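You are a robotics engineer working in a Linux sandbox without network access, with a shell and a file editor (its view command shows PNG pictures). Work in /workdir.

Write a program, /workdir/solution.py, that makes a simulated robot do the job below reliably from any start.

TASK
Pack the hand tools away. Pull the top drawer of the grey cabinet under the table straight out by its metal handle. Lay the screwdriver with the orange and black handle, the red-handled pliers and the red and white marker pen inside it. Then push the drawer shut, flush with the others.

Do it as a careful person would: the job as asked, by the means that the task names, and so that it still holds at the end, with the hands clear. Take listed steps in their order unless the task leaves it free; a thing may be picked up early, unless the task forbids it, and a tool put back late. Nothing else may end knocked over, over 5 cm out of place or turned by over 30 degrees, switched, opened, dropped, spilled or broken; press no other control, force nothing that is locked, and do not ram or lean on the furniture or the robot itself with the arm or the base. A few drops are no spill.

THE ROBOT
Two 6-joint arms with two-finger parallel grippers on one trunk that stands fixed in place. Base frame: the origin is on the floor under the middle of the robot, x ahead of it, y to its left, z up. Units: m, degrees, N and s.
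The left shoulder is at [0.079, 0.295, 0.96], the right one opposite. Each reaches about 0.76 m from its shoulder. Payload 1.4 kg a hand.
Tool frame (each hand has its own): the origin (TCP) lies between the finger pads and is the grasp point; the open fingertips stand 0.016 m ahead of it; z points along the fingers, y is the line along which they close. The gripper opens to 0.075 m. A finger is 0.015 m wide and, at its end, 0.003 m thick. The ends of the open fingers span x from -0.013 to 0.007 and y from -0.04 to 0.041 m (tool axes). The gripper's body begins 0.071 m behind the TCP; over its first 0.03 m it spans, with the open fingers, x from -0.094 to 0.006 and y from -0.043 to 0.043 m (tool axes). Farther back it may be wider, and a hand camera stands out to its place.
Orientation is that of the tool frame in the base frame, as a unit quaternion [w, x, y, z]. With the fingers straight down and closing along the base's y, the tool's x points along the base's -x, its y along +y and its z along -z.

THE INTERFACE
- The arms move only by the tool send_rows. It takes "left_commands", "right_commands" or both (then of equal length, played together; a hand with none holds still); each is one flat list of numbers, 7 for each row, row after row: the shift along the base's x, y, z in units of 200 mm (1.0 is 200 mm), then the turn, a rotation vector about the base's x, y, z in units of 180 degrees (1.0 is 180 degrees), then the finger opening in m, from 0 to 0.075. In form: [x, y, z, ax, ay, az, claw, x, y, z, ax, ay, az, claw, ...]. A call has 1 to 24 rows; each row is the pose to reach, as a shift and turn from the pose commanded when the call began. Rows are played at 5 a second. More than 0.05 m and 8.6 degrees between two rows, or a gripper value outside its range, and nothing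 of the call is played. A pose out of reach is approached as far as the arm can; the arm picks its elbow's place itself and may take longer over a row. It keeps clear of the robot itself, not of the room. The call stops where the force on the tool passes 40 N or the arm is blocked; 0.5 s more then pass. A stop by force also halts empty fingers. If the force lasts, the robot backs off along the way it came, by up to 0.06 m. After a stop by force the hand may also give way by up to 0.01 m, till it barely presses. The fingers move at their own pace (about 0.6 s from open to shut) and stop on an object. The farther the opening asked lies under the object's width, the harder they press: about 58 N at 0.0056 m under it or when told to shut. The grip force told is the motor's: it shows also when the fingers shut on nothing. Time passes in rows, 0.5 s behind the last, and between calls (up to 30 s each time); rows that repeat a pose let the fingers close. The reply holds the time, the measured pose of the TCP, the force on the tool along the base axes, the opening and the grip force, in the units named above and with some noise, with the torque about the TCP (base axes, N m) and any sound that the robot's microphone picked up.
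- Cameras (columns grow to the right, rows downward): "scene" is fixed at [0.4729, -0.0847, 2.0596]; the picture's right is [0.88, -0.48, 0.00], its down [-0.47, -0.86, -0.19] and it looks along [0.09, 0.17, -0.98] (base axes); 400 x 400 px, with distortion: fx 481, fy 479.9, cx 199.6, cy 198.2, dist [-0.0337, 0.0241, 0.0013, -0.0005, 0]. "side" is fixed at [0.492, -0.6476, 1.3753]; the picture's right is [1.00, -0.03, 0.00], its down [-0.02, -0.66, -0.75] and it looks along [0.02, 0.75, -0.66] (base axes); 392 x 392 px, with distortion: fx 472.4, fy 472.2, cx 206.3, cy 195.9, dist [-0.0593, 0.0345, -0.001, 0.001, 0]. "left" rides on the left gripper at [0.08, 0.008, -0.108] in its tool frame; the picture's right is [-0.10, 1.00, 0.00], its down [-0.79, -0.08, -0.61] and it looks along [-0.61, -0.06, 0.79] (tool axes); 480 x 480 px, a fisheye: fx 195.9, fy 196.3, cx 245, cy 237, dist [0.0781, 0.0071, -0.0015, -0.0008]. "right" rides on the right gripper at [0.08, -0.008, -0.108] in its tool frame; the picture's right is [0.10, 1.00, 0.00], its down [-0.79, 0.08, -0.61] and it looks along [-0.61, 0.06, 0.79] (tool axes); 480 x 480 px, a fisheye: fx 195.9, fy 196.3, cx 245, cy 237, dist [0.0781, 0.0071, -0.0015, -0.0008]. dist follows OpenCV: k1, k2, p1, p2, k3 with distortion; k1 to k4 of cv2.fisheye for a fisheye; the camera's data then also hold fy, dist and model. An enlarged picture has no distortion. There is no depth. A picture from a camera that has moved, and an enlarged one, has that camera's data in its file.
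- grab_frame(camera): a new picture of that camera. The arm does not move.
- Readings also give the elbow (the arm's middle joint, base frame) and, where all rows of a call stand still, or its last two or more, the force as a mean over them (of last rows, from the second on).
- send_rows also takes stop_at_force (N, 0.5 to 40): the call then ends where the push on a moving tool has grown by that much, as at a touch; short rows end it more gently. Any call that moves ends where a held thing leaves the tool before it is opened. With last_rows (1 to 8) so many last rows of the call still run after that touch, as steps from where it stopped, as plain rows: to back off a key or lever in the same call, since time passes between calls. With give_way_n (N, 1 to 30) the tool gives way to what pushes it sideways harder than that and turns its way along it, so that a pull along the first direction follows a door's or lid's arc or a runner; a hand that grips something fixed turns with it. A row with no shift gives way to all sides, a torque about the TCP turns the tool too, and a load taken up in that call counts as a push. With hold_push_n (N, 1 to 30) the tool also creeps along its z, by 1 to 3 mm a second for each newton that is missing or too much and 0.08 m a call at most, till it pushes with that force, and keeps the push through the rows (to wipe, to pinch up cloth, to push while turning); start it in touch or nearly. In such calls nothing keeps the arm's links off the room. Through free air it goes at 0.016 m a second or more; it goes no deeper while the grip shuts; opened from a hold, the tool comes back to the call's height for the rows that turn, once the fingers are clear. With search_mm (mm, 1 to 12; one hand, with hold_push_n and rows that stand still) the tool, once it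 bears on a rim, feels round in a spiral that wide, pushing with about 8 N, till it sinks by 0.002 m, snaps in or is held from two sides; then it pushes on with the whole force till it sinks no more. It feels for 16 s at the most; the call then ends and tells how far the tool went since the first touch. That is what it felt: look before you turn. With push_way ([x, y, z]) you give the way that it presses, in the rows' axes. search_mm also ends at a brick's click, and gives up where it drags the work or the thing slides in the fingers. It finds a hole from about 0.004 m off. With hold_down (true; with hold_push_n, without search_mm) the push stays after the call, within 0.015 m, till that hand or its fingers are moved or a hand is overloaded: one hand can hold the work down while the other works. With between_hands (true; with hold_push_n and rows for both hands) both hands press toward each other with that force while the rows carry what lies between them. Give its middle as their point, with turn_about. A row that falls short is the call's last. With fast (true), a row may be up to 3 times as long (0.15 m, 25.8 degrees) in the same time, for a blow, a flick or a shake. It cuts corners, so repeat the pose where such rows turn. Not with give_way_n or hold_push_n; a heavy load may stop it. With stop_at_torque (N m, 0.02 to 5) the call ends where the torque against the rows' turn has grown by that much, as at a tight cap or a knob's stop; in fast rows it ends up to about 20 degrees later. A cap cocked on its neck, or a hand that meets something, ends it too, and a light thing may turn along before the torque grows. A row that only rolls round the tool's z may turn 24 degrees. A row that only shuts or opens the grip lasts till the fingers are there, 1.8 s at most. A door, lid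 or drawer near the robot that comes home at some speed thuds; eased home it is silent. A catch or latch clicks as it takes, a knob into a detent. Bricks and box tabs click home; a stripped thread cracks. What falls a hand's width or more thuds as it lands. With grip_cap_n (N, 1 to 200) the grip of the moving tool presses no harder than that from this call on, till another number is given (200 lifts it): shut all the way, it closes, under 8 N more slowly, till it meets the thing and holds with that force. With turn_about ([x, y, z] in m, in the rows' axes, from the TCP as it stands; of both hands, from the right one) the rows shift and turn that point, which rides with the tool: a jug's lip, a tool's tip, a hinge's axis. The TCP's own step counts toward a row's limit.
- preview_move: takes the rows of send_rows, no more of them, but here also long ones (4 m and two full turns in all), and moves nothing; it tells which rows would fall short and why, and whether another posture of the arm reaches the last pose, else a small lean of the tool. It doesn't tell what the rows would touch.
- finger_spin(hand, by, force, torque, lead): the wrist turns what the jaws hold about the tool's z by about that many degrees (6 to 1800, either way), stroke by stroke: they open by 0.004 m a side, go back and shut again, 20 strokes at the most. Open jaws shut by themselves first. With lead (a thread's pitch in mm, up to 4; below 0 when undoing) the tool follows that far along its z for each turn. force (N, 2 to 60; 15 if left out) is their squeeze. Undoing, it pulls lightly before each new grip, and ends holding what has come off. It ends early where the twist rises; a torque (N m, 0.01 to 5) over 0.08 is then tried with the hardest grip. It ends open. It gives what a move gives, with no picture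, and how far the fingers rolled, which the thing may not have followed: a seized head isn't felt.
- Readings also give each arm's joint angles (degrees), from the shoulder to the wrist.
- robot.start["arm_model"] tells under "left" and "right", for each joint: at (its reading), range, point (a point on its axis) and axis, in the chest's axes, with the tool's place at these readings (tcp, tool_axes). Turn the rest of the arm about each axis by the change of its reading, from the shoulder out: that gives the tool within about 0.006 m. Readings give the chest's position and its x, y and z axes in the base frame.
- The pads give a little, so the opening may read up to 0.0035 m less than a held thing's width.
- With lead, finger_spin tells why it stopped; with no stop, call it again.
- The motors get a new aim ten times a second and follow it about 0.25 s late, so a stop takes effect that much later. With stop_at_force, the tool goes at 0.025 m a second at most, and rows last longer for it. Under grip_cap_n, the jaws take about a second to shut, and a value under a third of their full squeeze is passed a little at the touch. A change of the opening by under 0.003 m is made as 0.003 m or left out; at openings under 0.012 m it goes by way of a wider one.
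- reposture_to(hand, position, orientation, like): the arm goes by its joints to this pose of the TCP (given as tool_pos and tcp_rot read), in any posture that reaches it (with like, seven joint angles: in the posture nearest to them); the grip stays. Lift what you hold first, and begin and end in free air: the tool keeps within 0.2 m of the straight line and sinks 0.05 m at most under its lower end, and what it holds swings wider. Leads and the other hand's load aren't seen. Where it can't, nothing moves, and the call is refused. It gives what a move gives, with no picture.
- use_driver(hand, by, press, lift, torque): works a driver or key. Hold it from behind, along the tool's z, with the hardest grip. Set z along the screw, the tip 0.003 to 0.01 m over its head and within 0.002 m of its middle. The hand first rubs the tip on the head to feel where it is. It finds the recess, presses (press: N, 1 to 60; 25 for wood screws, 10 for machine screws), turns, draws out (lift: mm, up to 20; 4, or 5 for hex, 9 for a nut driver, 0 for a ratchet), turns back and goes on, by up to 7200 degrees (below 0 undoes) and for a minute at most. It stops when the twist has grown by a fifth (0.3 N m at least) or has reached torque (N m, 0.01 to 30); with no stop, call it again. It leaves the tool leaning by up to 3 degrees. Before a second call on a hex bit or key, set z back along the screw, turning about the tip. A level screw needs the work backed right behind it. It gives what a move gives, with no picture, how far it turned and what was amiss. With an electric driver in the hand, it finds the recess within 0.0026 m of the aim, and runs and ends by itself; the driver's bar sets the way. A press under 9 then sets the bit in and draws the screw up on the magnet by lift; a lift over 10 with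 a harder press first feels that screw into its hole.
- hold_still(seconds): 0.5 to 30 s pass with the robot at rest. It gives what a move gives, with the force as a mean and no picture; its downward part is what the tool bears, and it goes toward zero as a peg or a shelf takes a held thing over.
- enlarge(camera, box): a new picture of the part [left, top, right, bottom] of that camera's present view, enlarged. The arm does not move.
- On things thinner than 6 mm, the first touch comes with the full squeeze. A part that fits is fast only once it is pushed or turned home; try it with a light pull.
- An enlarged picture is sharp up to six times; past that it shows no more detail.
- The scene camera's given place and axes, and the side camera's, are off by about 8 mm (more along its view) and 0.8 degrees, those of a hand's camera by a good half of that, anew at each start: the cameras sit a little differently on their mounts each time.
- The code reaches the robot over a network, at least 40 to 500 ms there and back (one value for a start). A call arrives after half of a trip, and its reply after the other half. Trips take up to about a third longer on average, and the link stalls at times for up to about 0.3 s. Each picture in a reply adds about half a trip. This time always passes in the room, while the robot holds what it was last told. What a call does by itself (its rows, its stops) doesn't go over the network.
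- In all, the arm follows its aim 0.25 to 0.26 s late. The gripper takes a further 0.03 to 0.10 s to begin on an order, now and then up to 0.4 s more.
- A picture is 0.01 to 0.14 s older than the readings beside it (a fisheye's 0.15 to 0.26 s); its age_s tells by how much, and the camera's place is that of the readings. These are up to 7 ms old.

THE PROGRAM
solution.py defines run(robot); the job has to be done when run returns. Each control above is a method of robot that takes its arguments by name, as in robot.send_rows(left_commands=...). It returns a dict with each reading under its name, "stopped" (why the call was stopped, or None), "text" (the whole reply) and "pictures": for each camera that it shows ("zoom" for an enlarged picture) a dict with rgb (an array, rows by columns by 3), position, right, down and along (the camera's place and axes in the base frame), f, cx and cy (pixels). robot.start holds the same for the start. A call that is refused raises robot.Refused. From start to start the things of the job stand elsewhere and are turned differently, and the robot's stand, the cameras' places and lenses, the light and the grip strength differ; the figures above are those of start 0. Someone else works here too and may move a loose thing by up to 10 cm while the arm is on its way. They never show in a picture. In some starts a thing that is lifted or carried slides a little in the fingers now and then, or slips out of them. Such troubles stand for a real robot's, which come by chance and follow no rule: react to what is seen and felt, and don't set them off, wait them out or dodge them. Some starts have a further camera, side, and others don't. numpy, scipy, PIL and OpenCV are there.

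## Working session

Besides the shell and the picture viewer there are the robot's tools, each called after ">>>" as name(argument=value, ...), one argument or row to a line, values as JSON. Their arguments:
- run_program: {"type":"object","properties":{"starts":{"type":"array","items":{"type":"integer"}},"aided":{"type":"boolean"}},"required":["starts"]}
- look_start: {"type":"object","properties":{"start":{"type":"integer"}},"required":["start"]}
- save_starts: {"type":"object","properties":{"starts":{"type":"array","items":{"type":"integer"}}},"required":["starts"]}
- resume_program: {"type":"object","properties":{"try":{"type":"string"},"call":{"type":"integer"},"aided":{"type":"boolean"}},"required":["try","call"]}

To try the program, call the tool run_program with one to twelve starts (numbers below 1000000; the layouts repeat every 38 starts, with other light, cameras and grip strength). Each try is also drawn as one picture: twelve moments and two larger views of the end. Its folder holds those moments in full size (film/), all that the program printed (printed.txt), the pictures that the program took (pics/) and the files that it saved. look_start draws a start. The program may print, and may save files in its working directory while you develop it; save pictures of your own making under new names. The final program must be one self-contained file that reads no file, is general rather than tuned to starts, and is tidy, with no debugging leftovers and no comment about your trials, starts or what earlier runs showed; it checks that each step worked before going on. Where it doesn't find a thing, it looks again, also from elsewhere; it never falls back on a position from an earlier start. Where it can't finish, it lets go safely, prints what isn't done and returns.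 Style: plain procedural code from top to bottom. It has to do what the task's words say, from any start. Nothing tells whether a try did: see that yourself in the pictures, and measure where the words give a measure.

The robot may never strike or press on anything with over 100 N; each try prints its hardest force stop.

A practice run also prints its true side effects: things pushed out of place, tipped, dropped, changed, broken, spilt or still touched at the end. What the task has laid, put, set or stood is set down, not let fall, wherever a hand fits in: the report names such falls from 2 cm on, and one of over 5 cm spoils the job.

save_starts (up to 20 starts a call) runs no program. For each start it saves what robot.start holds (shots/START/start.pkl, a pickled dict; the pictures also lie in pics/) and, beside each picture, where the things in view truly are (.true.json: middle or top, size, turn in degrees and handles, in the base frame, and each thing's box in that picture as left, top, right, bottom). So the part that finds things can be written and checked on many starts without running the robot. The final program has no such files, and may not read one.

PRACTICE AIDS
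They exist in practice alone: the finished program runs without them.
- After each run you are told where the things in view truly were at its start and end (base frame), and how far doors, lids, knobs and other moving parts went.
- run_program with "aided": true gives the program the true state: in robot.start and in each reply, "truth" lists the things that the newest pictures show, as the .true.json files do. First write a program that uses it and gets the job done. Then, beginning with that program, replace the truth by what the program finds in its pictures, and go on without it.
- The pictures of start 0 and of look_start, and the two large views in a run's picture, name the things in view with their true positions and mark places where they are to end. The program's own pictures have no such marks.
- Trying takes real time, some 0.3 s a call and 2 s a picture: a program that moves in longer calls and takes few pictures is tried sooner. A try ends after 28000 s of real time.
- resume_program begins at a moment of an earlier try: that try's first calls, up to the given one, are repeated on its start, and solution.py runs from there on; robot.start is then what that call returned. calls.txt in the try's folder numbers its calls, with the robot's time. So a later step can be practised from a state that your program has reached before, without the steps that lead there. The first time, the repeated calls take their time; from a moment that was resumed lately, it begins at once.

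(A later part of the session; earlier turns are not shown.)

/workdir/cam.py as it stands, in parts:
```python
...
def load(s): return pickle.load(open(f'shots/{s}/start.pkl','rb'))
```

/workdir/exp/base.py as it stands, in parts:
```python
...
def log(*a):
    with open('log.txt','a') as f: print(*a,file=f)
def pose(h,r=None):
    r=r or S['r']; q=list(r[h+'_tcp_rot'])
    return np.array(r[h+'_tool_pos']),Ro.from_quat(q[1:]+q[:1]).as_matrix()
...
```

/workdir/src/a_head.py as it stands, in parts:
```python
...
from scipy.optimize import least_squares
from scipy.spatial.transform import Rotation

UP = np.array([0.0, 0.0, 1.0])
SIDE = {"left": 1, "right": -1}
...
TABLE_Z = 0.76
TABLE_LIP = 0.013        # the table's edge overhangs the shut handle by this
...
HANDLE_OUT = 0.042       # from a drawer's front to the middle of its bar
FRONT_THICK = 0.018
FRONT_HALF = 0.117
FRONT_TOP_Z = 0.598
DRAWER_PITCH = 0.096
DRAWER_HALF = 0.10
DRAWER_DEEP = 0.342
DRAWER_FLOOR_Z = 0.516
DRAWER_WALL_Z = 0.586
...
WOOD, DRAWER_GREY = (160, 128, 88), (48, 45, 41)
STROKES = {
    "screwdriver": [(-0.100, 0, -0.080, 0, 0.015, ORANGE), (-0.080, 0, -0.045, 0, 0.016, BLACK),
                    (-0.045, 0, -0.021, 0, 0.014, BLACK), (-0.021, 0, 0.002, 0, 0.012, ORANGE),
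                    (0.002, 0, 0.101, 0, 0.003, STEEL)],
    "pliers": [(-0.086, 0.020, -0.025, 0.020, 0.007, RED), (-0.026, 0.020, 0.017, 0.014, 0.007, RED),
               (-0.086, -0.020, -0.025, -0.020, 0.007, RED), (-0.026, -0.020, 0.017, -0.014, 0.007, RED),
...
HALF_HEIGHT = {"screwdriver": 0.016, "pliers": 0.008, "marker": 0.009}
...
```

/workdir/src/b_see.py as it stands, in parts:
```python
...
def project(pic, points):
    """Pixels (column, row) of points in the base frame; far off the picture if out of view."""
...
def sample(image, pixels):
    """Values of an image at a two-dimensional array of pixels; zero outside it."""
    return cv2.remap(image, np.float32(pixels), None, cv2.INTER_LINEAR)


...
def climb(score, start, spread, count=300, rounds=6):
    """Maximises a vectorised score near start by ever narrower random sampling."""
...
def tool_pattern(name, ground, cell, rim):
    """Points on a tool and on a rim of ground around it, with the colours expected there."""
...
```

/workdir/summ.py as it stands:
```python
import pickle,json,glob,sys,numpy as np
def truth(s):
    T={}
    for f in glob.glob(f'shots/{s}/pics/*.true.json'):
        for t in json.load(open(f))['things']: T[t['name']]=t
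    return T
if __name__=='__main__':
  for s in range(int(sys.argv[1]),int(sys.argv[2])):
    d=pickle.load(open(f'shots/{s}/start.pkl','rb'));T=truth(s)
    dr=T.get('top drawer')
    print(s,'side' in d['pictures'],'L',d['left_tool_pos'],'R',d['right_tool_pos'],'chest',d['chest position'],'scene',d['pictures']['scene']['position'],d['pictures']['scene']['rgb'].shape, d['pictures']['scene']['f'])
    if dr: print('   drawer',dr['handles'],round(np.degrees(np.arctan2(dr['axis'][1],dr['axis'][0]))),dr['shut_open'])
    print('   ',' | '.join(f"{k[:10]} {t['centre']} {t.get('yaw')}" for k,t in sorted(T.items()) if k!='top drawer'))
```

```bash
cd /workdir; python3 - <<'E'
import pickle,numpy as np
from summ import truth
m=pickle.load(open('shots/0/start.pkl','rb'))['arm_model']
for h in ('left','right'):
    d=m[h]
    print(h,[ (j['range']) for j in d['joints']] if 'joints' in d else d)
for s in range(0,40,3):
    d=pickle.load(open(f'shots/{s}/start.pkl','rb'));print(s,d['left_tool_pos'],d['right_tool_pos'],np.round(d['pictures']['scene']['position'],2),np.round(d['pictures']['side']['position'],2))
for k,t in truth(8).items(): print(k,{a:b for a,b in t.items() if a not in('name','box')})
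E
cat t9.py
```

```text
left {'at': [14.27, 11.03, 0.0, 100.03, 68.95, 89.51, 14.29], 'range': [[-148.0, 173.0], [-88.0, 118.0], [0.0, 0.0], [2.0, 175.0], [-88.0, 88.0], [2.0, 178.0], [-118.0, 118.0]], 'point': [[0.06, 0.3, -0.0409], [0.0794, 0.295, 0.0], [0.0794, 0.295, 0.0], [0.1283, 0.2826, 0.2591], [0.3708, 0.2209, 0.2271], [0.4091, 0.2112, 0.1531], [0.3707, 0.2207, 0.1178]], 'axis': [[0.0, 0.0, -1.0], [0.2465, 0.9691, 0.0], [0.0, 0.0, 0.0], [0.2465, 0.9691, 0.0], [0.2465, 0.9691, 0.0], [0.9692, -0.2465, -0.0001], [0.0022, 0.0082, 1.0]], 'slides': [False, False, False, False, False, False, False], 'tcp': [0.3264, 0.2196, -0.0131], 'tool_axes': [[-1.0, -0.0003, 0.0022], [-0.0003, 1.0, -0.0082], [-0.0022, -0.0082, -1.0]]}
right {'at': [45.49, 20.03, 0.0, 77.58, 82.15, 90.14, 45.34], 'range': [[-148.0, 173.0], [-88.0, 118.0], [0.0, 0.0], [2.0, 175.0], [-88.0, 88.0], [2.0, 178.0], [-118.0, 118.0]], 'point': [[0.06, -0.3, -0.0409], [0.074, -0.2857, 0.0], [0.074, -0.2857, 0.0], [0.1374, -0.2212, 0.248], [0.3132, -0.0424, 0.2751], [0.3411, -0.014, 0.2012], [0.3136, -0.0422, 0.1658]], 'axis': [[0.0, 0.0, 1.0], [-0.7131, 0.7011, 0.0], [0.0, 0.0, 0.0], [-0.7131, 0.7011, 0.0], [-0.7131, 0.7011, 0.0], [-0.7011, -0.7131, -0.0041], [0.0047, 0.0012, -1.0]], 'slides': [False, False, False, False, False, False, False], 'tcp': [0.2702, -0.0421, 0.0346], 'tool_axes': [[-1.0, -0.0026, -0.0047], [-0.0026, 1.0, 0.0012], [0.0047, 0.0012, -1.0]]}
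0 [0.3264, 0.2196, 0.947] [0.2703, -0.0419, 0.9946] [ 0.47 -0.08  2.06] [ 0.49 -0.65  1.38]
3 [0.324, 0.2251, 0.9798] [0.3253, -0.0749, 0.9474] [0.08 0.25 2.03] [ 0.62 -0.6   1.31]
6 [0.3561, 0.1727, 0.9476] [0.3035, -0.1389, 0.9754] [ 0.14 -0.05  1.68] [-0.02 -0.94  1.49]
9 [0.3246, 0.5251, 0.9471] [0.3154, -0.1054, 0.9478] [0.09 0.09 1.67] [ 0.71 -1.    1.36]
12 [0.302, 0.1458, 1.0199] [0.295, -0.155, 1.0115] [ 0.57 -0.28  2.02] [ 0.42 -0.71  1.36]
15 [0.3494, 0.1827, 0.9478] [0.3165, -0.1012, 0.9828] [0.46 0.25 1.7 ] [ 0.08 -1.    1.42]
18 [0.3427, 0.1941, 0.9726] [0.3231, -0.0778, 0.947] [0.11 0.06 1.65] [ 0.54 -0.74  1.2 ]
21 [0.3463, 0.2499, 0.9471] [0.2639, -0.0655, 0.9906] [ 0.16 -0.52  2.33] [ 0.21 -1.05  1.38]
24 [0.2822, 0.1788, 1.0241] [0.2709, -0.0363, 0.9471] [0.11 0.19 2.06] [ 0.56 -0.97  1.48]
27 [0.3269, 0.2718, 1.0129] [0.2672, -0.0676, 0.9999] [ 0.42 -0.18  1.7 ] [ 0.61 -0.97  1.54]
30 [0.3052, 0.2493, 1.015] [0.3252, -0.0724, 0.9476] [0.2  0.14 2.07] [ 0.47 -0.65  1.79]
33 [0.3115, 0.2406, 1.0102] [0.2705, -0.0276, 0.9478] [ 0.39 -0.3   2.  ] [ 0.8  -0.98  1.98]
36 [0.2745, 0.282, 1.0142] [0.2725, -0.0318, 0.9485] [0.08 0.32 1.7 ] [ 0.59 -0.91  1.45]
39 [0.3218, 0.228, 0.9464] [0.2642, -0.0709, 0.9821] [ 0.36 -0.36  1.97] [ 0.56 -0.68  1.23]
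top drawer {'centre': [0.621, 0.098, 0.537], 'handles': [[0.509, -0.014, 0.552]], 'moves': 'slides', 'axis': [-0.71, -0.71, 0.0], 'now': 0.0, 'shut_open': [0.0, 0.315]}
cross screwdriver {'centre': [0.432, 0.207, 0.775], 'size': [0.204, 0.034, 0.031], 'yaw': 144.0, 'tilt': 0, 'foot_top_z': [0.76, 0.791], 'handles': [[0.477, 0.174, 0.775]]}
pliers {'centre': [0.636, 0.451, 0.768], 'size': [0.173, 0.04, 0.016], 'yaw': 127.0, 'tilt': 1, 'foot_top_z': [0.758, 0.777], 'handles': [[0.654, 0.414, 0.767]]}
marker pen {'centre': [0.63, 0.002, 0.769], 'size': [0.135, 0.02, 0.018], 'yaw': 65.0, 'tilt': 0, 'foot_top_z': [0.76, 0.778]}
parts brush {'centre': [0.594, 0.368, 0.768], 'size': [0.19, 0.015, 0.017], 'yaw': -37.0, 'tilt': 0, 'foot_top_z': [0.76, 0.777], 'handles': [[0.563, 0.391, 0.764]]}
scorched armature {'centre': [0.436, 0.552, 0.768], 'size': [0.023, 0.009, 0.009], 'yaw': -53.0, 'tilt': 15, 'foot_top_z': [0.763, 0.773]}
rear wheelset {'centre': [0.49, 0.554, 0.769], 'size': [0.032, 0.011, 0.011], 'yaw': -70.0, 'tilt': 11, 'foot_top_z': [0.763, 0.776]}
split tyre {'centre': [0.417, 0.58, 0.767], 'size': [0.011, 0.011, 0.006], 'yaw': -45.0, 'tilt': 0, 'foot_top_z': [0.764, 0.77]}
parts tray {'centre': [0.456, 0.569, 0.767], 'size': [0.15, 0.1, 0.014], 'yaw': -45.0, 'tilt': 0, 'foot_top_z': [0.76, 0.774]}
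sponge {'centre': [0.735, 0.255, 0.776], 'corners': [[0.755, 0.305, 0.763], [0.681, 0.254, 0.763], [0.716, 0.205, 0.777], [0.789, 0.256, 0.789]], 'top_z': 0.792}
from sol_dev import *; from cam import load; from summ import truth; import time,sys
N={'screwdriver':'cross screwdriver','pliers':'pliers','marker':'marker pen'}
for s in range(int(sys.argv[1]),40,2):
    d=load(s);T=truth(s);pic=d['pictures']['scene'];t=time.time();line=f'{s:2d}'
    for n in N:
        p,sc=find_tool(pic,n,TABLE_Z,np.array([0.5,0.25]),0.5);c=T[N[n]]
        line+=f" | {n[:3]} {sc:.2f} {np.linalg.norm(p[:2]-c['centre'][:2])*1000:4.0f} {(p[2]-c['yaw']+180)%360-180:4.0f}"
    e=find_table_edge(pic);H=np.array(T['top drawer']['handles'][0]);a=np.radians(e[1])
    print(line,f'| edge {e[0]:.2f} {e[1]} {(H[0]*np.cos(a)+H[1]*np.sin(a)-e[2])*1000:.0f}  t={time.time()-t:.1f}')
```

```bash
cd /workdir; cat > src/b2_cab.py <<'E'


def moved(pose, points):
    """Points given in a frame, or in each of many frames, expressed outside it."""
    return np.asarray(points) @ np.swapaxes(pose[..., :3, :3], -1, -2) + pose[..., None, :3, 3]


def pose_of(x, y, z, yaw=0.0, lean=0.0, pitch=0.0):
    """Frames as 4 x 4 matrices, turned about z by yaw, about x by lean and about y against pitch."""
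    x, y, z, yaw, lean, pitch = np.broadcast_arrays(x, y, z, yaw, lean, pitch)
    turns = Rotation.from_euler("ZXY", np.stack([yaw, lean, -pitch], -1).reshape(-1, 3), degrees=True)
    poses = np.zeros(x.shape + (4, 4))
    poses[..., :3, :3] = turns.as_matrix().reshape(x.shape + (3, 3))
    poses[..., 3] = np.stack([x, y, z, np.ones(x.shape)], -1)
    return poses


def find_cabinet(pic, tcp, guess, leeway):
    """Fits the seams round the drawer fronts. Gives the cabinet's frame and the share of seams seen.

    The hand's true tilt differs from its reading, so the fit may also turn the view about the TCP.
    """
    cell, seam_z = 0.0015, FRONT_TOP_Z - DRAWER_PITCH * np.arange(5)
    level = [(-HANDLE_OUT, y, z) for y in np.linspace(-0.92, 0.92, 14) * FRONT_HALF for z in seam_z]
    upright = [(-HANDLE_OUT, y, z) for y in (-FRONT_HALF, FRONT_HALF) for z in np.arange(0.25, 0.59, 0.008)]
    eye, pivot = moved(np.linalg.inv(guess), [pic["position"], tcp])
    y, z = np.meshgrid(np.arange(-0.45, 0.45, cell), np.arange(0, 0.75, cell))
    pixels = project(pic, moved(guess, np.stack([np.full_like(y, -HANDLE_OUT), y, z], -1)))
    flat = np.log(sample(cv2.GaussianBlur(np.float32(pic["rgb"]).mean(2), (0, 0), 0.7), pixels) + 12)
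    seams = [ndimage.black_tophat(ndimage.uniform_filter(flat, along), along[::-1]) for along in ((1, 13), (13, 1))]
    spread = np.r_[3, 3, 3, leeway]

    def darkness(maps, trials):
        turns = Rotation.from_rotvec(trials[:, :3], degrees=True).as_matrix()
        found = []
        for points, dark in zip((level, upright), maps):
            rays = (points + trials[:, None, 3:] - pivot) @ turns + pivot - eye
            hits = eye[1:] + rays[..., 1:] * (-HANDLE_OUT - eye[0]) / rays[..., :1]
            found.append(sample(dark, (hits + [0.45, 0]) / cell))
        return np.hstack(found)

    fits = [np.r_[np.zeros(4), across, 0] for across in np.linspace(-2, 2, 5) * leeway[1]]
    for blur, scale in ((9, 1), (4, 0.4), (1.2, 0.15)):
        maps = [cv2.GaussianBlur(np.clip(dark - 0.02, 0, 0.08), (0, 0), blur) * (2 + blur) for dark in seams]
        results = [climb(lambda trials: darkness(maps, trials).mean(1) - 0.001 * ((trials / spread) ** 2).sum(1),
                         fit, scale * np.minimum(spread, [3, 3, 3, 0.025, 0.04, 0.01]), rounds=10) for fit in fits]
        fits = [fit for fit, _ in results]
    best = max(results, key=lambda result: result[1])[0]
    return guess @ pose_of(*best[3:]), (darkness(seams, best[None]) > 0.04).mean(), best
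E
cat src/a_head.py src/b_see.py src/b2_cab.py > sol_dev.py
cat > t11.py <<'E'
from sol_dev import *;import pickle,sys,time
np.set_printoptions(precision=1,suppress=True,linewidth=200)
rng=np.random.default_rng(1)
for s in sys.argv[1:]:
    d=f'runs/004_start{s}';H=pickle.load(open(d+'/H.pkl','rb'));T=pose_of(H[0],H[1],0,-135)
    for k in range(17):
        r=pickle.load(open(f'{d}/r{k:02d}.pkl','rb'));pic=r['pictures']['right'];p=np.array(r['read']['right_tool_pos'])
        t=time.time()
        F,n,b=find_cabinet(pic,p,T@pose_of(*rng.normal(0,.006,3)),[.012,.012,.008])
        g=[rng.uniform(-.035,.035),rng.uniform(-.15,.15),0]
        F2,n2,b2=find_cabinet(pic,p,T@pose_of(*g),[.025,.08,.008])
        print(s,k,moved(np.linalg.inv(T),p)[0]*100,'near',(np.linalg.inv(T)@F)[:3,3]*1000,b[:3],round(n,2),' wide',(np.linalg.inv(T)@F2)[:3,3]*1000,round(n2,2),round(time.time()-t,1))
E
python3 t11.py 0 6 > v/1.txt & python3 t11.py 1 19 >v/2.txt; wait; cat v/1.txt v/2.txt
```

```text
0 0 [19.6  0.1 75.3] near [-1.6  1.9  0.8] [-0.9 -1.2 -4.9] 0.67  wide [-0.9  0.6  1. ] 0.67 1.0
0 1 [20.2  0.1 60.1] near [ 6.7 -3.9  4.9] [-0.7 -1.5 -5.5] 0.51  wide [ 6.5 -3.3  3.8] 0.5 0.9
0 2 [20.7 -0.1 59.1] near [-6.2 -5.  -0.8] [-0.2 -1.6 -5.1] 0.74  wide [-5.5 -6.8 -0.3] 0.74 0.9
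0 3 [20.   0.1 60.2] near [-8.2 -9.4  1.3] [-0.1 -1.6 -4.8] 0.71  wide [-8.5 -9.4  1.2] 0.71 0.9
0 4 [19.4 -0.3 60.6] near [ 3.2 -5.4  1.1] [-0.4 -0.8 -4.6] 0.74  wide [ 4.  -5.3  1. ] 0.74 0.9
0 5 [20.5 -0.1 59.7] near [ 1.3 -4.6  2. ] [ 0.5 -0.4 -5.2] 0.67  wide [ 1.1 -5.5  1.9] 0.67 0.9
0 6 [13.   0.3 61.3] near [ 1.2 -8.   0.1] [-2.5 -0.6 -4. ] 0.81  wide [ 1.4 -8.8 -0. ] 0.81 0.9
0 7 [14.8 -0.2 59.3] near [-3.  -5.4  2.8] [-2.7 -1.3 -3.9] 0.74  wide [-3.4 -6.2  3. ] 0.74 1.0
0 8 [13.  10.5 61.1] near [-2.5 -2.   1.4] [-3.2 -1.  -3.9] 0.85  wide [-3.8 -1.1  1.4] 0.85 0.9
0 9 [13.4 -8.7 59.5] near [-2.9 -5.3  3.3] [-2.3 -1.6 -3.9] 0.84  wide [-3.3 -5.8  3.3] 0.83 0.9
0 10 [13.1  0.3 60.6] near [-8.3 -7.9  6.1] [-2.4 -1.8 -3.8] 0.78  wide [-8.5 -8.2  6.4] 0.78 0.9
0 11 [10.3 -0.  62. ] near [ -5.2 -10.1  11. ] [-3.7 -1.8 -2.4] 0.87  wide [ -5.2 -10.4  11. ] 0.87 1.0
0 12 [ 4.6 -0.  59.2] near [ -5.3 -10.2  11.3] [-3.9 -1.8 -2.5] 0.83  wide [ -5.3 -10.1  11.2] 0.84 0.9
0 13 [10.7 -0.3 60.7] near [-5.7 -8.8 11.4] [-3.7 -1.8 -2.5] 0.85  wide [-5.7 -9.  11.4] 0.85 1.0
0 14 [10.1  0.1 62.5] near [-1.6 -1.1  4.6] [-4.  -1.5 -2.4] 0.9  wide [-1.6 -1.9  4.7] 0.9 1.0
0 15 [ 9.4  0.2 63. ] near [ 1.  -7.5  0.8] [-3.9 -0.8 -2.8] 0.86  wide [ 0.8 -8.1  0.5] 0.87 1.0
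0 16 [ 4.5  0.1 59.2] near [  1.  -11.2   0.6] [-4.  -0.9 -2.8] 0.82  wide [  0.8 -11.4   0.6] 0.82 0.9
6 0 [19.7  0.3 75.1] near [ 8.   1.2 -5.4] [ 1.3 -2.1  1.4] 0.59  wide [ 7.1 -0.8 -5.3] 0.57 0.9
6 1 [20.1  0.  60.1] near [ 4.8 -3.3 -4.7] [ 0.5 -1.3  1. ] 0.53  wide [ 3.2 -5.4 -4.9] 0.53 0.8
6 2 [20.6 -0.3 59.4] near [ 8.7 -4.1 -7.9] [ 0.2 -2.5  1.6] 0.6  wide [ 8.7 -3.7 -7.9] 0.6 0.8
6 3 [19.9 -0.1 60.2] near [-0.6  0.2 -5.4] [ 0.5 -1.9  1.8] 0.63  wide [-0.   0.7 -5.8] 0.63 0.8
6 4 [19.2  0.3 60.9] near [ 5.2 -3.9 -4.9] [ 1.1 -1.6  1.6] 0.73  wide [ 4.4 -4.7 -3.9] 0.74 0.9
6 5 [20.8 -0.5 59.5] near [-0.7 -4.8 -3.3] [ 1.3 -1.6  1.8] 0.72  wide [-0.6 -3.4 -3.2] 0.72 0.9
6 6 [13.1  0.7 61.2] near [-2.1 -4.6 -0.9] [ 1.5 -1.8  0.7] 0.78  wide [-2.  -4.6 -0.9] 0.78 0.9
6 7 [15.  -0.5 59. ] near [ 1.  -0.6 -4.4] [ 1.4 -1.8  0.2] 0.67  wide [ 0.5 -2.1 -4.1] 0.67 0.9
6 8 [13.4 10.3 61.2] near [ 3.6  0.1 -3.9] [ 0.5 -1.8  0.9] 0.87  wide [ 2.8  0.4 -3.9] 0.87 0.8
6 9 [12.9 -8.2 59.3] near [ 0.7 -7.  -4.2] [ 1.7 -1.7  0.9] 0.84  wide [ 1.1 -6.5 -4.1] 0.84 0.9
6 10 [13.   0.1 61.1] near [-1.7  2.1 -2.6] [ 1.3 -2.3  1. ] 0.74  wide [-2.   2.5 -2.6] 0.74 0.8
6 11 [10.3 -0.2 62. ] near [-1.   1.7  1. ] [ 1.3 -2.2  0.4] 0.85  wide [-1.3  2.1  0.9] 0.85 0.8
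6 12 [ 4.8  0.2 59.2] near [-1.5 -0.9  1.2] [ 1.3 -2.2  0.1] 0.78  wide [-1.6 -0.9  1.1] 0.78 0.8
6 13 [10.6 -0.3 61. ] near [-1.2  2.2  1. ] [ 1.3 -2.3  0.3] 0.85  wide [-1.2  2.1  1.1] 0.86 0.8
6 14 [10.1 -0.2 62.2] near [ 1.2 -1.9 -2.4] [ 1.2 -1.8  0.2] 0.92  wide [ 1.  -1.8 -2.4] 0.92 0.9
6 15 [ 9.4  0.4 63. ] near [-0.1 -4.8  2. ] [ 1.3 -1.8 -0.2] 0.86  wide [-0.1 -4.5  1.9] 0.86 0.9
6 16 [ 4.9  0.2 59.1] near [-0.9 -8.4  2.7] [ 1.4 -1.7 -0.6] 0.83  wide [-0.7 -8.1  2.8] 0.82 0.9
1 0 [19.8  0.1 76. ] near [7.6 7.  6.7] [ 1.8 -2.1 -0.1] 0.57  wide [32.  19.   5.9] 0.54 1.0
1 1 [20.4 -0.1 60.1] near [-13.  -15.4   5.3] [-0.1  0.4  1.1] 0.51  wide [-18.4 -22.5   5.7] 0.5 0.9
1 2 [20.2 -0.  59.6] near [-5.5 -3.   3.2] [ 0.4 -0.7 -0.8] 0.69  wide [-4.5 -7.1  4. ] 0.7 1.0
1 3 [20.3 -0.1 60. ] near [ -2.8 -13.2   6.7] [ 0.2 -0.8  0.8] 0.61  wide [ -2.6 -13.1   6.6] 0.62 1.0
1 4 [19.5 -0.1 60.5] near [-0.7 -2.7  7. ] [ 0.8 -1.1  0.9] 0.76  wide [ 0.2 -2.5  6.9] 0.78 0.9
1 5 [20.5 -0.1 59.8] near [-1.1  0.3  7.1] [ 1.  -1.   0.7] 0.68  wide [-61.6  92.5   1.4] 0.45 0.9
1 6 [13.2  0.3 61. ] near [ 2.4 -1.5  6.8] [ 1.3 -1.3  0.7] 0.76  wide [ 2.9 -0.8  7.4] 0.76 0.9
1 7 [14.7 -0.2 59.4] near [-3.3 -6.7  8.7] [ 0.9 -0.9  0.4] 0.77  wide [-3.7 -6.7  9.1] 0.77 0.9
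1 8 [14.  10.  60.4] near [-1.  -3.6  7.2] [ 0.7 -0.9  0.7] 0.87  wide [-1.1 -3.4  7.1] 0.87 0.9
1 9 [12.4 -8.  60.3] near [-1.5 -8.9  9.6] [ 1.6 -1.3  0.6] 0.88  wide [-2.  -9.3  9.6] 0.88 0.9
1 10 [12.8  0.1 60.8] near [ 1.4 -9.8  7.6] [ 1.  -1.2  1. ] 0.79  wide [  1.1 -10.1   7.8] 0.81 0.9
1 11 [10.3  0.  62. ] near [  5.2 -11.    7.9] [ 1.2 -1.3  1. ] 0.83  wide [  5.4 -10.5   7.8] 0.83 0.9
1 12 [ 4.8 -0.  59. ] near [  3.8 -12.1   8.5] [ 1.4 -1.1  0.7] 0.78  wide [  4.  -12.3   8.6] 0.77 0.9
1 13 [10.7 -0.2 61.3] near [  4.5 -10.1   8.1] [ 1.2 -1.3  0.9] 0.85  wide [  4.8 -10.2   8.3] 0.86 0.9
1 14 [10.2 -0.1 62.1] near [ 2.1 -5.4 10.1] [ 1.4 -1.2  0.4] 0.88  wide [ 1.7 -5.8 10.2] 0.88 0.9
1 15 [ 9.2  0.2 63. ] near [ 5.1 -2.5  6.5] [ 1.2 -1.4  0.5] 0.81  wide [ 5.3 -2.7  6.7] 0.79 0.9
1 16 [ 5.1  0.3 59.2] near [ 4.8 -4.9  7.1] [ 1.2 -1.3  0.1] 0.83  wide [ 4.7 -5.   7.1] 0.81 1.0
19 0 [19.9  0.  75.3] near [ 0.6 -2.3 -6.2] [-0.2  0.6  0.6] 0.65  wide [-0.6 -3.6 -6. ] 0.65 1.0
19 1 [20.1 -0.  60. ] near [14.4  2.   4.9] [-0.1  0.1 -0. ] 0.47  wide [-67.5 -15.8  15.3] 0.38 0.9
19 2 [20.6 -0.1 59.4] near [ 0.6 -7.  -4.5] [-0.7  0.9  0. ] 0.67  wide [-0.4 -5.3 -4.5] 0.67 0.8
19 3 [20.   0.1 60.3] near [-0.5 -7.  -3.5] [-0.8  1.6 -0. ] 0.66  wide [-0.5 -6.9 -3.7] 0.66 0.8
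19 4 [19.4 -0.3 60.6] near [-1.9  0.8 -4.2] [-0.1  1.   0.3] 0.73  wide [-1.  -1.  -4.4] 0.74 0.9
19 5 [20.5  0.  59.7] near [-2.1  4.5 -4.9] [0.2 1.3 0.2] 0.72  wide [-1.5  3.6 -4.8] 0.71 0.8
19 6 [13.   0.2 61.3] near [-6.4  3.  -7.3] [0.2 1.1 0.9] 0.77  wide [-6.1  3.3 -7.4] 0.78 0.8
19 7 [14.6 -0.1 59.4] near [-7.9  0.7 -3.9] [ 0.4  1.2 -0.2] 0.76  wide [-8.7 -2.1 -3.4] 0.74 0.8
19 8 [13.6 10.1 60.8] near [-6.5 -4.9 -4.5] [0.  1.5 0.7] 0.87  wide [-9.4 -2.1 -4.7] 0.85 0.8
19 9 [11.9 -8.2 60.2] near [-7.8 -3.4 -2.6] [0.2 0.9 0.8] 0.87  wide [-7.6 -2.9 -2.6] 0.88 0.8
19 10 [14.1  0.1 60.2] near [-2.7 -4.9 -6.8] [-0.3  1.3  1. ] 0.78  wide [-2.7 -4.9 -7. ] 0.79 0.9
19 11 [10.2  0.1 62. ] near [-5.7 -5.6 -7. ] [0.2 1.3 1.7] 0.79  wide [-6.5 -5.8 -7.2] 0.78 0.8
19 12 [ 4.7  0.1 59.2] near [-6.2 -8.3 -6.5] [0.2 1.2 1.5] 0.75  wide [-5.6 -7.9 -6.2] 0.74 0.8
19 13 [10.8 -0.2 60.9] near [-7.  -6.3 -7.2] [0.2 1.3 1.3] 0.83  wide [-6.1 -7.2 -6.7] 0.84 0.8
19 14 [10.1 -0.1 62.3] near [-8.5 -1.7 -3. ] [0.5 0.8 1. ] 0.91  wide [-9.2 -0.7 -2.9] 0.9 0.8
19 15 [ 9.3  0.1 63. ] near [-9.1  4.7 -6.7] [0.6 0.7 1.1] 0.83  wide [-9.1  4.6 -6.3] 0.83 0.9
19 16 [ 4.9  0.1 59.1] near [-10.3   1.3  -6.1] [0.6 0.9 0.9] 0.79  wide [-10.3   1.3  -6.1] 0.79 0.9
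```

```bash
cd /workdir; python3 - <<'E'
s=open('src/b2_cab.py').read().replace(".mean(), best\n",".mean()\n")
open('src/b2_cab.py','w').write(s)
s=open('src/a_head.py').read()
s+='''
# Where a tool may be gripped: (x, y, width, finger opening, cost).
GRIP_SPOTS = {
    "screwdriver": [(-0.05, 0, 0.031, 0.07, 0.0), (-0.035, 0, 0.028, 0.07, 0.1), (-0.065, 0, 0.031, 0.07, 0.2)],
    "pliers": [(-0.005, 0, 0.048, 0.075, 0.0), (-0.03, 0, 0.054, 0.075, 0.5)]
    + [(x, side * y, 0.015, 0.04, cost) for side in (-1, 1)
       for x, y, cost in ((-0.015, 0.0185, 1.0), (-0.04, 0.02, 1.3), (-0.065, 0.02, 2.0))],
    "marker": [(x, 0, 0.018, 0.055, (x / 0.04) ** 2) for x in np.linspace(-0.054, 0.054, 9)],
}
LANES = {"screwdriver": 0.045, "pliers": 0.04, "marker": 0.0}    # wished distance from the drawer's middle

# An arm's joints are its swing, shoulder and elbow, and its wrist's pitch, yaw and roll.
ARM_BASE = np.array([0.06, 0.3, 0.96])
SHOULDER_OUT, UPPER_ARM, ELBOW_OFFSET, FOREARM, WRIST = 0.02, 0.264, 0.06, 0.245, 0.074
WRIST_TO_TCP = np.array([0.044, 0.0, 0.1663])
LONGEST_CHORD = 0.509    # from shoulder to wrist, with the elbow still bent
LOWEST = np.array([-140, -60, 2, -86, -86, -116])
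HIGHEST = np.array([140, 116, 172, 86, 86, 116])
PARKED = {"left": (80, 15, 90, 75, 0, 0), "right": (-40, 15, 90, 75, 0, 0)}
FINGERS_DOWN = np.diag([-1.0, 1.0, -1.0, 1.0])
FINGERTIP = 0.016

# A hand's shape, as balls (x, y, z, radius) in its tool frame; a finger's y counts from its pad.
FINGER_BALLS = np.array([(0, 0.004, -0.003, 0.006), (-0.022, 0.006, -0.018, 0.008), (-0.003, 0.009, -0.025, 0.009),
                         (-0.006, 0.014, -0.052, 0.014), (-0.048, 0.009, -0.042, 0.01), (-0.086, 0.004, -0.054, 0.009)])
BODY_BALLS = np.array([(x, y, -0.076, 0.015) for x in (-0.083, -0.005) for y in (-0.032, 0.032)]
                      + [(-0.044, 0, -0.11, 0.03), (-0.044, 0, -0.166, 0.035), (0.04, 0, -0.11, 0.01),
                         (0.08, 0, -0.11, 0.016)])
ROBOT_BOXES = np.array([[(-0.1, -0.445, 0.775), (0.18, 0.445, 0.895)], [(-0.1, -0.1, 0.0), (0.1, 0.1, 0.8)]])
'''
open('src/a_head.py','w').write(s)
E
cat > src/c_arm.py <<'E'


# ---------------------------------------------------------------- the arms' geometry

def joints_for(hand, poses):
    """Joint angles that come nearest to the poses of a hand, and whether they reach them."""
    x, y, z = np.moveaxis(poses[..., :3, :3], -1, 0)
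    wrist = poses[..., :3, 3] - poses[..., :3, :3] @ WRIST_TO_TCP - ARM_BASE * [1, SIDE[hand], 1]
    swing = np.arctan2(wrist[..., 1], wrist[..., 0])
    cos, sin = np.cos(swing), np.sin(swing)
    dip = np.pi - np.arctan2(z[..., 0] * cos + z[..., 1] * sin, -z[..., 2])
    out = np.hypot(wrist[..., 0], wrist[..., 1]) - SHOULDER_OUT - WRIST * np.sin(dip)
    up = wrist[..., 2] - WRIST * np.cos(dip)
    chord, lower = np.clip(np.hypot(out, up), 0.05, LONGEST_CHORD), np.hypot(FOREARM, ELBOW_OFFSET)
    shoulder = np.arctan2(out, up) - np.arccos((UPPER_ARM ** 2 + chord ** 2 - lower ** 2) / (2 * UPPER_ARM * chord))
    elbow = np.arccos((chord ** 2 - UPPER_ARM ** 2 - lower ** 2) / (2 * UPPER_ARM * lower))
    elbow = elbow + np.arctan2(ELBOW_OFFSET, FOREARM)
    normal = np.stack([-np.cos(dip) * cos, -np.cos(dip) * sin, np.sin(dip)], -1)
    yaw = np.arcsin(np.clip(z[..., 1] * cos - z[..., 0] * sin, -1, 1))
    roll = np.arctan2((y * normal).sum(-1), -(x * normal).sum(-1))
    joints = np.degrees(np.stack([swing, shoulder, elbow, dip - shoulder - elbow, yaw, roll], -1))
    allowed = np.clip(joints, LOWEST, HIGHEST)
    return allowed, (allowed == joints).all(-1) & (chord == np.hypot(out, up))


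def arm_at(hand, joints):
    """The hand's poses at these joint angles, and the middles of balls along the arm."""
    swing, shoulder, elbow, pitch, yaw, roll = np.moveaxis(np.radians(joints), -1, 0)[..., None]
    out = np.cos(swing) * [1, 0, 0] + np.sin(swing) * [0, 1, 0]
    sideways = np.cross(UP, out)

    def way(dip):
        return out * np.sin(dip) + UP * np.cos(dip)

    bend = ARM_BASE * [1, SIDE[hand], 1] + SHOULDER_OUT * out + UPPER_ARM * way(shoulder)
    knuckle = bend + ELBOW_OFFSET * way(shoulder + elbow - np.pi / 2)
    cuff = knuckle + FOREARM * way(shoulder + elbow)
    ahead, normal = way(shoulder + elbow + pitch), way(shoulder + elbow + pitch - np.pi / 2)
    wrist, beside = cuff + WRIST * ahead, sideways * np.cos(yaw) - ahead * np.sin(yaw)
    poses = np.tile(np.eye(4), out.shape[:-1] + (1, 1))
    poses[..., :3, 0] = beside * np.sin(roll) - normal * np.cos(roll)
    poses[..., :3, 1] = beside * np.cos(roll) + normal * np.sin(roll)
    poses[..., :3, 2] = ahead * np.cos(yaw) + sideways * np.sin(yaw)
    poses[..., :3, 3] = wrist + poses[..., :3, :3] @ WRIST_TO_TCP
    forearm = [start + share * (cuff - start) for start in (bend, knuckle) for share in (0, 0.35, 0.6, 0.8)]
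    return poses, np.stack(forearm + [cuff, wrist + 0.062 * normal], -2)


def pose_at(hand, joints):
    return arm_at(hand, joints)[0]


def finger_balls(opening, side):
    return (FINGER_BALLS + [0, opening / 2, 0, 0]) * [1, side, 1, 1]


def tool_balls(name):
    """A tool's shape as balls in its own frame, whose origin lies on the surface under it."""
    balls = []
    for x0, y0, x1, y1, half, _ in STROKES[name]:
        inset = min(half, (x1 - x0) / 2)
        for x, y in np.linspace((x0 + inset, y0), (x1 - inset, y1), 1 + int((x1 - x0) / 0.03)):
            balls.append((x, y, HALF_HEIGHT[name], half))
    return np.array(balls)


def furniture_boxes(pulled):
    """The table, the cabinet and its drawer as boxes (low corner, high corner) in the cabinet's frame."""
    front, wall = pulled - HANDLE_OUT, DRAWER_HALF + 0.01
    return np.array([[(-2, -2, TABLE_Z - 0.03), (TABLE_LIP, 2, TABLE_Z)],
                     [(-2, -wall, 0), (front, wall, DRAWER_FLOOR_Z)],
                     [(-2, -2, FRONT_TOP_Z), (-HANDLE_OUT, 2, TABLE_Z - 0.03)],
                     [(-2, DRAWER_HALF, 0), (front, wall, DRAWER_WALL_Z)],
                     [(-2, -wall, 0), (front, -DRAWER_HALF, DRAWER_WALL_Z)],
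                     [(front - FRONT_THICK, -FRONT_HALF, 0), (front, FRONT_HALF, FRONT_TOP_Z)],
                     [(-2, -wall, 0), (front - FRONT_THICK - DRAWER_DEEP, wall, DRAWER_WALL_Z)]])


def box_distance(points, boxes):
    """Distance of points to the nearest box; below zero inside one."""
    nearest, coordinates = np.inf, np.moveaxis(points, -1, 0).reshape(3, -1)
    for low, high in boxes[..., None]:
        outside = np.maximum(low - coordinates, coordinates - high)
        nearest = np.minimum(nearest, np.sqrt((np.maximum(outside, 0) ** 2).sum(0)) + np.minimum(outside.max(0), 0))
    return nearest.reshape(points.shape[:-1])


def body_balls(hand, joints, opening, load=()):
    """Middles and radii of the balls of an arm, its hand and the hand's load."""
    poses, arm = arm_at(hand, joints)
    own = np.vstack([finger_balls(opening, 1), finger_balls(opening, -1), BODY_BALLS, *load])
    return np.concatenate([moved(poses, own[:, :3]), arm], -2), np.r_[own[:, 3], np.full(arm.shape[-2], 0.034)]


def clearance(job, middles, radii):
    """Free room between each ball and the furniture or the robot's trunk."""
    furniture = box_distance(moved(np.linalg.inv(job.cabinet), middles), furniture_boxes(job.pulled))
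    return np.minimum(furniture, box_distance(middles, ROBOT_BOXES)) - radii


def crowding(room, wished):
    """A cost that grows as the room around the balls falls short of the wished room."""
    return (np.maximum(1 - room / wished, 0) ** 2).sum(-1)
E
cat > src/d_plan.py <<'E'


# ---------------------------------------------------------------- planning

def grid(*axes):
    """Every combination of the given values, as one flat array for each axis."""
    return [axis.ravel() for axis in np.meshgrid(*axes)]


def clutter_room(job, middles, radii):
    """Free room between each ball and the loose things that are not being handled."""
    return np.minimum(job.clutter.query(middles, distance_upper_bound=0.07)[0], 1) - radii


def strain(job, hand, poses, opening):
    """The cost of putting a hand at each pose; infinite where it cannot go."""
    joints, reached = joints_for(hand, poses)
    joints, costs = joints[reached], np.full(len(poses), np.inf)
    balls = body_balls(hand, joints, opening)
    room = clearance(job, *balls)
    costs[reached] = (np.where(room.min(-1) > 0.001, crowding(room, 0.02), np.inf)
                      + crowding(clutter_room(job, *balls), 0.012)
                      + 0.5 * crowding(np.minimum(joints - LOWEST, HIGHEST - joints), 12)
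                      + 2 * crowding(joints[:, 2:3], 65))
    return costs


def possible_grips(job, name, place):
    """All ways in which either hand can grip a tool that lies at a place, the cheapest first."""
    spots = np.array(GRIP_SPOTS[name])
    index, flip, lean, pitch = grid(range(len(spots)), (0, 180), range(-40, 41, 5), range(-20, 46, 5))
    x, y, width, opening, costs = spots[index].T
    holds = pose_of(x, y, HALF_HEIGHT[name], flip, lean, pitch) @ FINGERS_DOWN
    rise_x, rise_y, rise_z = np.abs(holds[:, 2, :3]).T
    lowest = HALF_HEIGHT[name] - FINGERTIP * rise_z - 0.0055 * rise_x - width / 2 * rise_y
    holds = holds @ pose_of(0, 0, lowest / rise_z)
    uneven = width * rise_y / HALF_HEIGHT[name]
    costs = costs + (pitch / 45) ** 2 + np.where(uneven < 1.35, 2.5 * uneven ** 2 + 0.5 * uneven, np.inf)
    grips = []
    for hand in SIDE:
        total = costs.copy()
        for value in set(opening):
            total[opening == value] += strain(job, hand, place @ holds[opening == value], value)
        grips += [SimpleNamespace(hand=hand, hold=holds[i], width=width[i], opening=opening[i], cost=total[i],
                                  key=(hand, flip[i], index[i], lean[i], pitch[i]))
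                  for i in np.flatnonzero(np.isfinite(total))]
    return sorted(grips, key=lambda grip: grip.cost)


def resting_places(job, name, relay):
    """Where a tool may be laid, and the cost of each: in the drawer or, as a relay, on the table before it."""
    balls = tool_balls(name)
    out, across, yaw = grid(np.arange(0, 0.2, 0.02), np.linspace(-0.05, 0.05, 11), range(0, 360, 15))
    places = pose_of(out, across, DRAWER_FLOOR_Z, yaw)
    middles = moved(places, balls[:, :3])
    room = box_distance(middles, furniture_boxes(job.pulled)[2:]) - balls[:, 3]
    fits = (room.min(1) > 0.015) & (middles[..., 0].min(1) > -HANDLE_OUT)
    costs = crowding(room, 0.03) + 4 * out + ((abs(across) - LANES[name]) / 0.03) ** 2 * (LANES[name] > 0)
    costs += 60 * LANES[name] * np.sin(np.radians(yaw)) ** 2
    places, costs = job.cabinet @ places[fits], costs[fits]
    if relay:
        out, across, yaw = grid((-0.07, -0.1, -0.14), np.arange(-0.3, 0.16, 0.03), (-15, 0, 15, 165, 180, 195))
        stops = job.cabinet @ pose_of(out, across, TABLE_Z, yaw)
        reach = np.linalg.norm(stops[:, :2, 3] - ARM_BASE[:2] * [1, -1], axis=1)
        places, costs = np.vstack([places, stops]), np.r_[costs, RELAY_COST + 20 * (reach - reach.min())]
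    return places, costs + crowding(clutter_room(job, moved(places, balls[:, :3]), balls[:, 3]), 0.015)


def plan_transfer(job, name, place, relay, former=None):
    """The cheapest grip together with a place to lay the tool, which keeps its attitude on the way."""
    goals, goal_costs = resting_places(job, name, relay)
    best, least = None, np.inf
    for grip in possible_grips(job, name, place):
        cost = grip.cost + (0.0 if former is None else 0.3 * sum(a != b for a, b in zip(grip.key, former.key)))
        hopeful = cost + goal_costs < least
        if hopeful.any():
            totals = cost + goal_costs[hopeful] + strain(job, grip.hand, goals[hopeful] @ grip.hold, grip.width + LET_GO)
            if totals.min() < least:
                best, least = grip, totals.min()
                best.goal, best.total = goals[hopeful][totals.argmin()], least
    return best
E
sed -i 's/^from scipy.spatial.transform import Rotation/from scipy.spatial import cKDTree\nfrom scipy.spatial.transform import Rotation/' src/a_head.py
sed -i 's/^LANES = .*/&\nRELAY_COST = 3.0\nLET_GO = 0.012           # the fingers open by this much to let go/' src/a_head.py
cat src/a_head.py src/b_see.py src/b2_cab.py src/c_arm.py src/d_plan.py > sol_dev.py
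cat > t12.py <<'E'
from sol_dev import *;from summ import truth;import sys,time
N={'screwdriver':'cross screwdriver','pliers':'pliers','marker':'marker pen'}
def loc(job,P):
    L=np.linalg.inv(job.cabinet)@P;return f"({L[0,3]:.2f},{L[1,3]:.2f},{np.degrees(np.arctan2(L[1,0],L[0,0])):.0f})"
for s in range(int(sys.argv[1]),38,2):
    T=truth(s);H=T['top drawer']['handles'][0];job=SimpleNamespace(cabinet=pose_of(H[0],H[1],0,-135),pulled=0.295)
    P={n:pose_of(*T[N[n]]['centre'][:2],TABLE_Z,T[N[n]]['yaw']) for n in N};line=f'{s:2d}';t=time.time()
    for n in N:
        pts=[]
        for m in N:
            if m!=n:
                pp=tool_pattern(m,WOOD,0.004,0.0001)[0];pts.append(moved(P[m],np.c_[pp,np.full(len(pp),0.012)]))
        job.clutter=cKDTree(np.vstack(pts))
        for k in range(2):
            g=plan_transfer(job,n,P[n],k==0)
            if g is None: line+=' | NONE';break
            line+=f" {'|' if k==0 else '>'} {g.key[0][0]} s{g.key[2]} l{g.key[3]} p{g.key[4]} {loc(job,g.goal)} {g.cost:.1f}/{g.total:.1f}"
            P[n]=g.goal
            if g.goal[2,3]<0.6:break
    print(line,f't{time.time()-t:.0f}',flush=True)
E
python3 t12.py 0 > v/1.txt & python3 t12.py 1 >v/2.txt; wait; sort -n v/1.txt v/2.txt
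```

```text
 0 | l s0 l0 p5 (0.06,-0.04,-165) 0.2/0.9 | l s2 l-30 p30 (0.04,0.04,-0) 5.4/6.1 | l s1 l-5 p45 (0.02,0.00,180) 2.9/5.6 t0
 1 | l s0 l0 p5 (0.06,-0.04,-165) 0.2/0.9 | l s5 l20 p40 (0.12,0.05,180) 3.9/5.6 | l s5 l0 p35 (0.02,0.01,-15) 1.0/1.6 t0
 2 | l s0 l0 p5 (0.06,-0.04,-165) 0.2/0.9 | l s5 l25 p25 (0.10,0.05,180) 4.2/5.4 | l s3 l-5 p25 (0.02,0.00,180) 0.8/1.3 t0
 3 | l s0 l0 p5 (0.06,-0.04,-165) 0.2/0.9 | l s3 l30 p35 (-0.07,-0.09,165) 5.9/9.5 > r s0 l0 p40 (0.04,0.03,180) 1.3/2.1 | l s2 l-5 p20 (0.18,-0.01,90) 1.0/2.2 t0
 4 | l s0 l5 p15 (0.06,-0.04,-165) 0.4/1.3 | l s5 l25 p30 (0.12,0.05,180) 4.4/6.0 | r s8 l-20 p45 (0.02,0.00,15) 5.6/6.9 t0
 5 | l s0 l-5 p5 (0.06,-0.04,180) 0.4/0.9 | l s2 l-10 p10 (0.10,0.04,-0) 1.8/2.4 | l s5 l-5 p45 (0.02,0.00,-15) 1.8/3.6 t0
 6 | l s0 l0 p5 (-0.07,-0.15,15) 0.2/3.4 > r s1 l-5 p40 (0.08,0.04,-0) 1.4/2.0 | l s5 l-25 p-5 (-0.07,-0.15,-165) 4.0/7.4 > r s0 l0 p30 (0.06,-0.03,180) 0.7/1.5 | r s6 l0 p30 (0.18,0.00,-105) 1.3/2.8 t1
 7 | l s0 l-5 p5 (0.06,-0.04,180) 0.4/0.9 | l s2 l-5 p15 (0.08,0.04,-0) 1.6/2.1 | l s4 l-5 p10 (0.18,0.00,-90) 0.4/1.8 t1
 8 | l s0 l5 p15 (0.06,-0.04,-165) 0.4/1.3 | l s5 l20 p10 (0.08,0.04,180) 2.9/3.7 | r s3 l-5 p40 (0.02,-0.00,180) 1.7/2.5 t0
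 9 | l s0 l5 p20 (0.06,-0.04,-165) 0.5/1.3 | l s5 l30 p25 (0.10,0.05,180) 5.2/6.6 | r s5 l0 p40 (0.02,-0.01,15) 1.2/1.8 t1
10 | r s1 l0 p25 (0.06,-0.04,-165) 0.7/1.6 | l s3 l-15 p-15 (-0.07,-0.18,15) 2.9/6.2 > r s0 l0 p35 (0.06,0.03,-0) 1.3/2.1 | l s6 l-5 p30 (0.18,-0.01,-90) 1.3/2.6 t1
11 | l s0 l5 p20 (0.06,-0.04,-165) 0.5/1.3 | l s2 l20 p35 (0.12,0.05,15) 3.7/5.2 | l s5 l15 p30 (0.00,-0.01,-75) 2.1/3.3 t0
12 | l s0 l5 p20 (0.06,-0.04,-165) 0.5/1.3 | l s5 l20 p30 (0.10,0.04,180) 3.4/4.8 | r s3 l-5 p40 (0.02,0.00,180) 1.4/1.9 t1
13 | l s0 l0 p10 (0.06,-0.04,-165) 0.2/0.9 | l s2 l-10 p10 (0.10,0.04,-0) 2.0/2.6 | l s5 l-5 p25 (0.02,-0.02,15) 0.8/1.8 t0
14 | l s1 l-15 p25 (0.10,-0.03,-15) 1.6/3.4 | l s6 l-5 p40 (-0.07,-0.15,180) 3.0/6.2 > r s0 l0 p25 (0.08,0.03,180) 0.8/2.0 | r s5 l-5 p30 (0.18,-0.01,-105) 1.1/2.9 t1
15 | l s2 l15 p20 (0.06,-0.04,-165) 1.7/3.2 | l s5 l30 p25 (0.08,0.03,-165) 5.2/7.8 | l s2 l-5 p25 (0.18,-0.01,90) 1.4/3.3 t1
16 | l s0 l-5 p5 (0.06,-0.03,180) 0.4/1.4 | l s2 l-15 p20 (0.06,0.03,-0) 2.5/3.5 | l s1 l-5 p20 (0.18,-0.01,90) 1.6/2.9 t1
17 | l s1 l10 p-5 (0.10,-0.03,-0) 0.8/2.1 | l s2 l25 p15 (0.12,0.04,-0) 4.0/4.9 | l s5 l0 p35 (-0.07,-0.12,-15) 1.1/4.4 > r s6 l0 p15 (0.14,0.00,-0) 0.8/2.8 t1
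18 | l s0 l0 p10 (0.06,-0.04,-165) 0.2/0.9 | l s2 l20 p30 (0.12,0.05,15) 3.5/4.7 | l s5 l15 p45 (0.00,-0.01,-75) 2.9/4.7 t0
19 | l s0 l0 p5 (0.06,-0.04,-165) 0.2/0.9 | l s0 l5 p45 (0.04,0.02,-15) 2.7/5.2 | l s4 l-15 p-5 (0.14,0.05,-0) 1.6/2.7 t0
20 | l s0 l0 p5 (0.06,-0.04,-165) 0.2/0.9 | l s2 l15 p20 (0.12,0.04,-0) 2.5/3.4 | l s5 l10 p30 (0.02,-0.01,-75) 1.6/2.9 t0
21 | l s0 l0 p10 (0.06,-0.04,-165) 0.2/0.9 | l s5 l-15 p5 (0.08,0.04,180) 2.5/3.1 | l s3 l-5 p25 (0.02,0.00,180) 0.8/1.6 t0
22 | l s0 l5 p5 (0.06,0.04,180) 0.4/0.9 | l s0 l0 p30 (0.04,-0.03,-0) 0.8/1.5 | l s5 l-5 p25 (0.18,-0.01,-105) 1.1/2.0 t0
23 | l s0 l-5 p5 (0.06,-0.03,180) 0.4/1.4 | l s2 l15 p25 (0.12,0.04,15) 2.5/3.8 | l s6 l20 p35 (0.00,0.01,-75) 3.5/5.9 t0
24 | l s0 l0 p10 (0.06,-0.04,-165) 0.2/0.9 | l s2 l25 p30 (0.12,0.05,15) 4.4/5.8 | l s4 l-20 p30 (0.02,-0.02,-165) 3.0/4.5 t0
25 | l s0 l0 p5 (0.06,-0.04,-165) 0.2/0.9 | l s5 l25 p30 (0.10,0.05,180) 4.5/5.8 | l s5 l5 p30 (0.02,0.01,-15) 1.1/2.1 t0
26 | l s0 l5 p15 (0.06,-0.04,-165) 0.4/1.3 | l s2 l30 p30 (0.12,0.05,15) 5.4/7.1 | l s3 l20 p45 (0.00,-0.01,105) 3.9/6.8 t0
27 | l s0 l0 p5 (0.06,-0.04,-165) 0.2/0.9 | l s5 l15 p15 (0.08,0.04,180) 2.6/3.3 | l s5 l5 p45 (0.02,0.00,-15) 2.0/3.6 t0
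28 | l s0 l-5 p5 (0.06,-0.03,180) 0.4/1.4 | l s5 l20 p20 (0.10,0.04,180) 3.3/4.2 | l s3 l-15 p25 (0.02,0.00,180) 1.8/3.1 t1
29 | l s0 l-5 p5 (0.06,-0.04,180) 0.4/0.9 | l s2 l25 p20 (0.12,0.04,-0) 4.2/5.1 | l s4 l-25 p20 (0.04,0.00,-0) 3.7/6.1 t0
30 | l s0 l-5 p5 (0.06,-0.04,180) 0.4/0.9 | l s6 l5 p45 (0.04,0.04,165) 3.2/4.5 | l s3 l-10 p-20 (-0.07,-0.06,180) 1.6/4.8 > l s4 l-5 p15 (0.16,0.01,120) 0.5/1.5 t1
31 | l s2 l-5 p5 (0.06,-0.04,180) 1.8/2.4 | l s5 l-5 p30 (0.04,0.04,165) 1.9/2.5 | l s4 l-5 p15 (0.18,0.00,-75) 0.5/1.6 t0
32 | l s0 l0 p10 (0.06,-0.04,-165) 0.2/0.9 | l s5 l-10 p25 (0.04,0.04,180) 2.1/2.5 | l s3 l-10 p45 (0.02,0.00,180) 2.2/3.9 t0
33 | l s0 l-5 p5 (0.06,-0.04,180) 0.4/0.9 | l s2 l-10 p40 (0.04,0.04,-0) 2.8/3.3 | l s4 l0 p5 (0.14,0.01,-165) 0.2/1.1 t0
34 | l s0 l0 p5 (0.06,-0.04,-165) 0.2/0.9 | l s5 l15 p10 (0.08,0.04,180) 2.3/2.9 | l s5 l-5 p25 (0.02,-0.02,15) 0.8/1.8 t1
35 | l s0 l5 p20 (0.06,-0.04,-165) 0.5/1.3 | l s5 l-15 p20 (0.04,0.03,180) 2.6/3.5 | r s5 l5 p10 (0.18,0.00,90) 0.7/1.8 t1
36 | l s0 l-5 p5 (0.06,-0.04,180) 0.4/0.9 | l s0 l0 p40 (0.04,0.03,-15) 1.3/2.1 | l s4 l-15 p5 (0.14,0.05,-15) 1.6/2.4 t0
37 | l s0 l-5 p0 (0.06,0.04,180) 0.4/0.9 | l s0 l0 p25 (0.04,-0.03,-0) 0.6/1.3 | l s4 l-10 p-10 (0.14,0.00,180) 1.3/2.6 t0
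```

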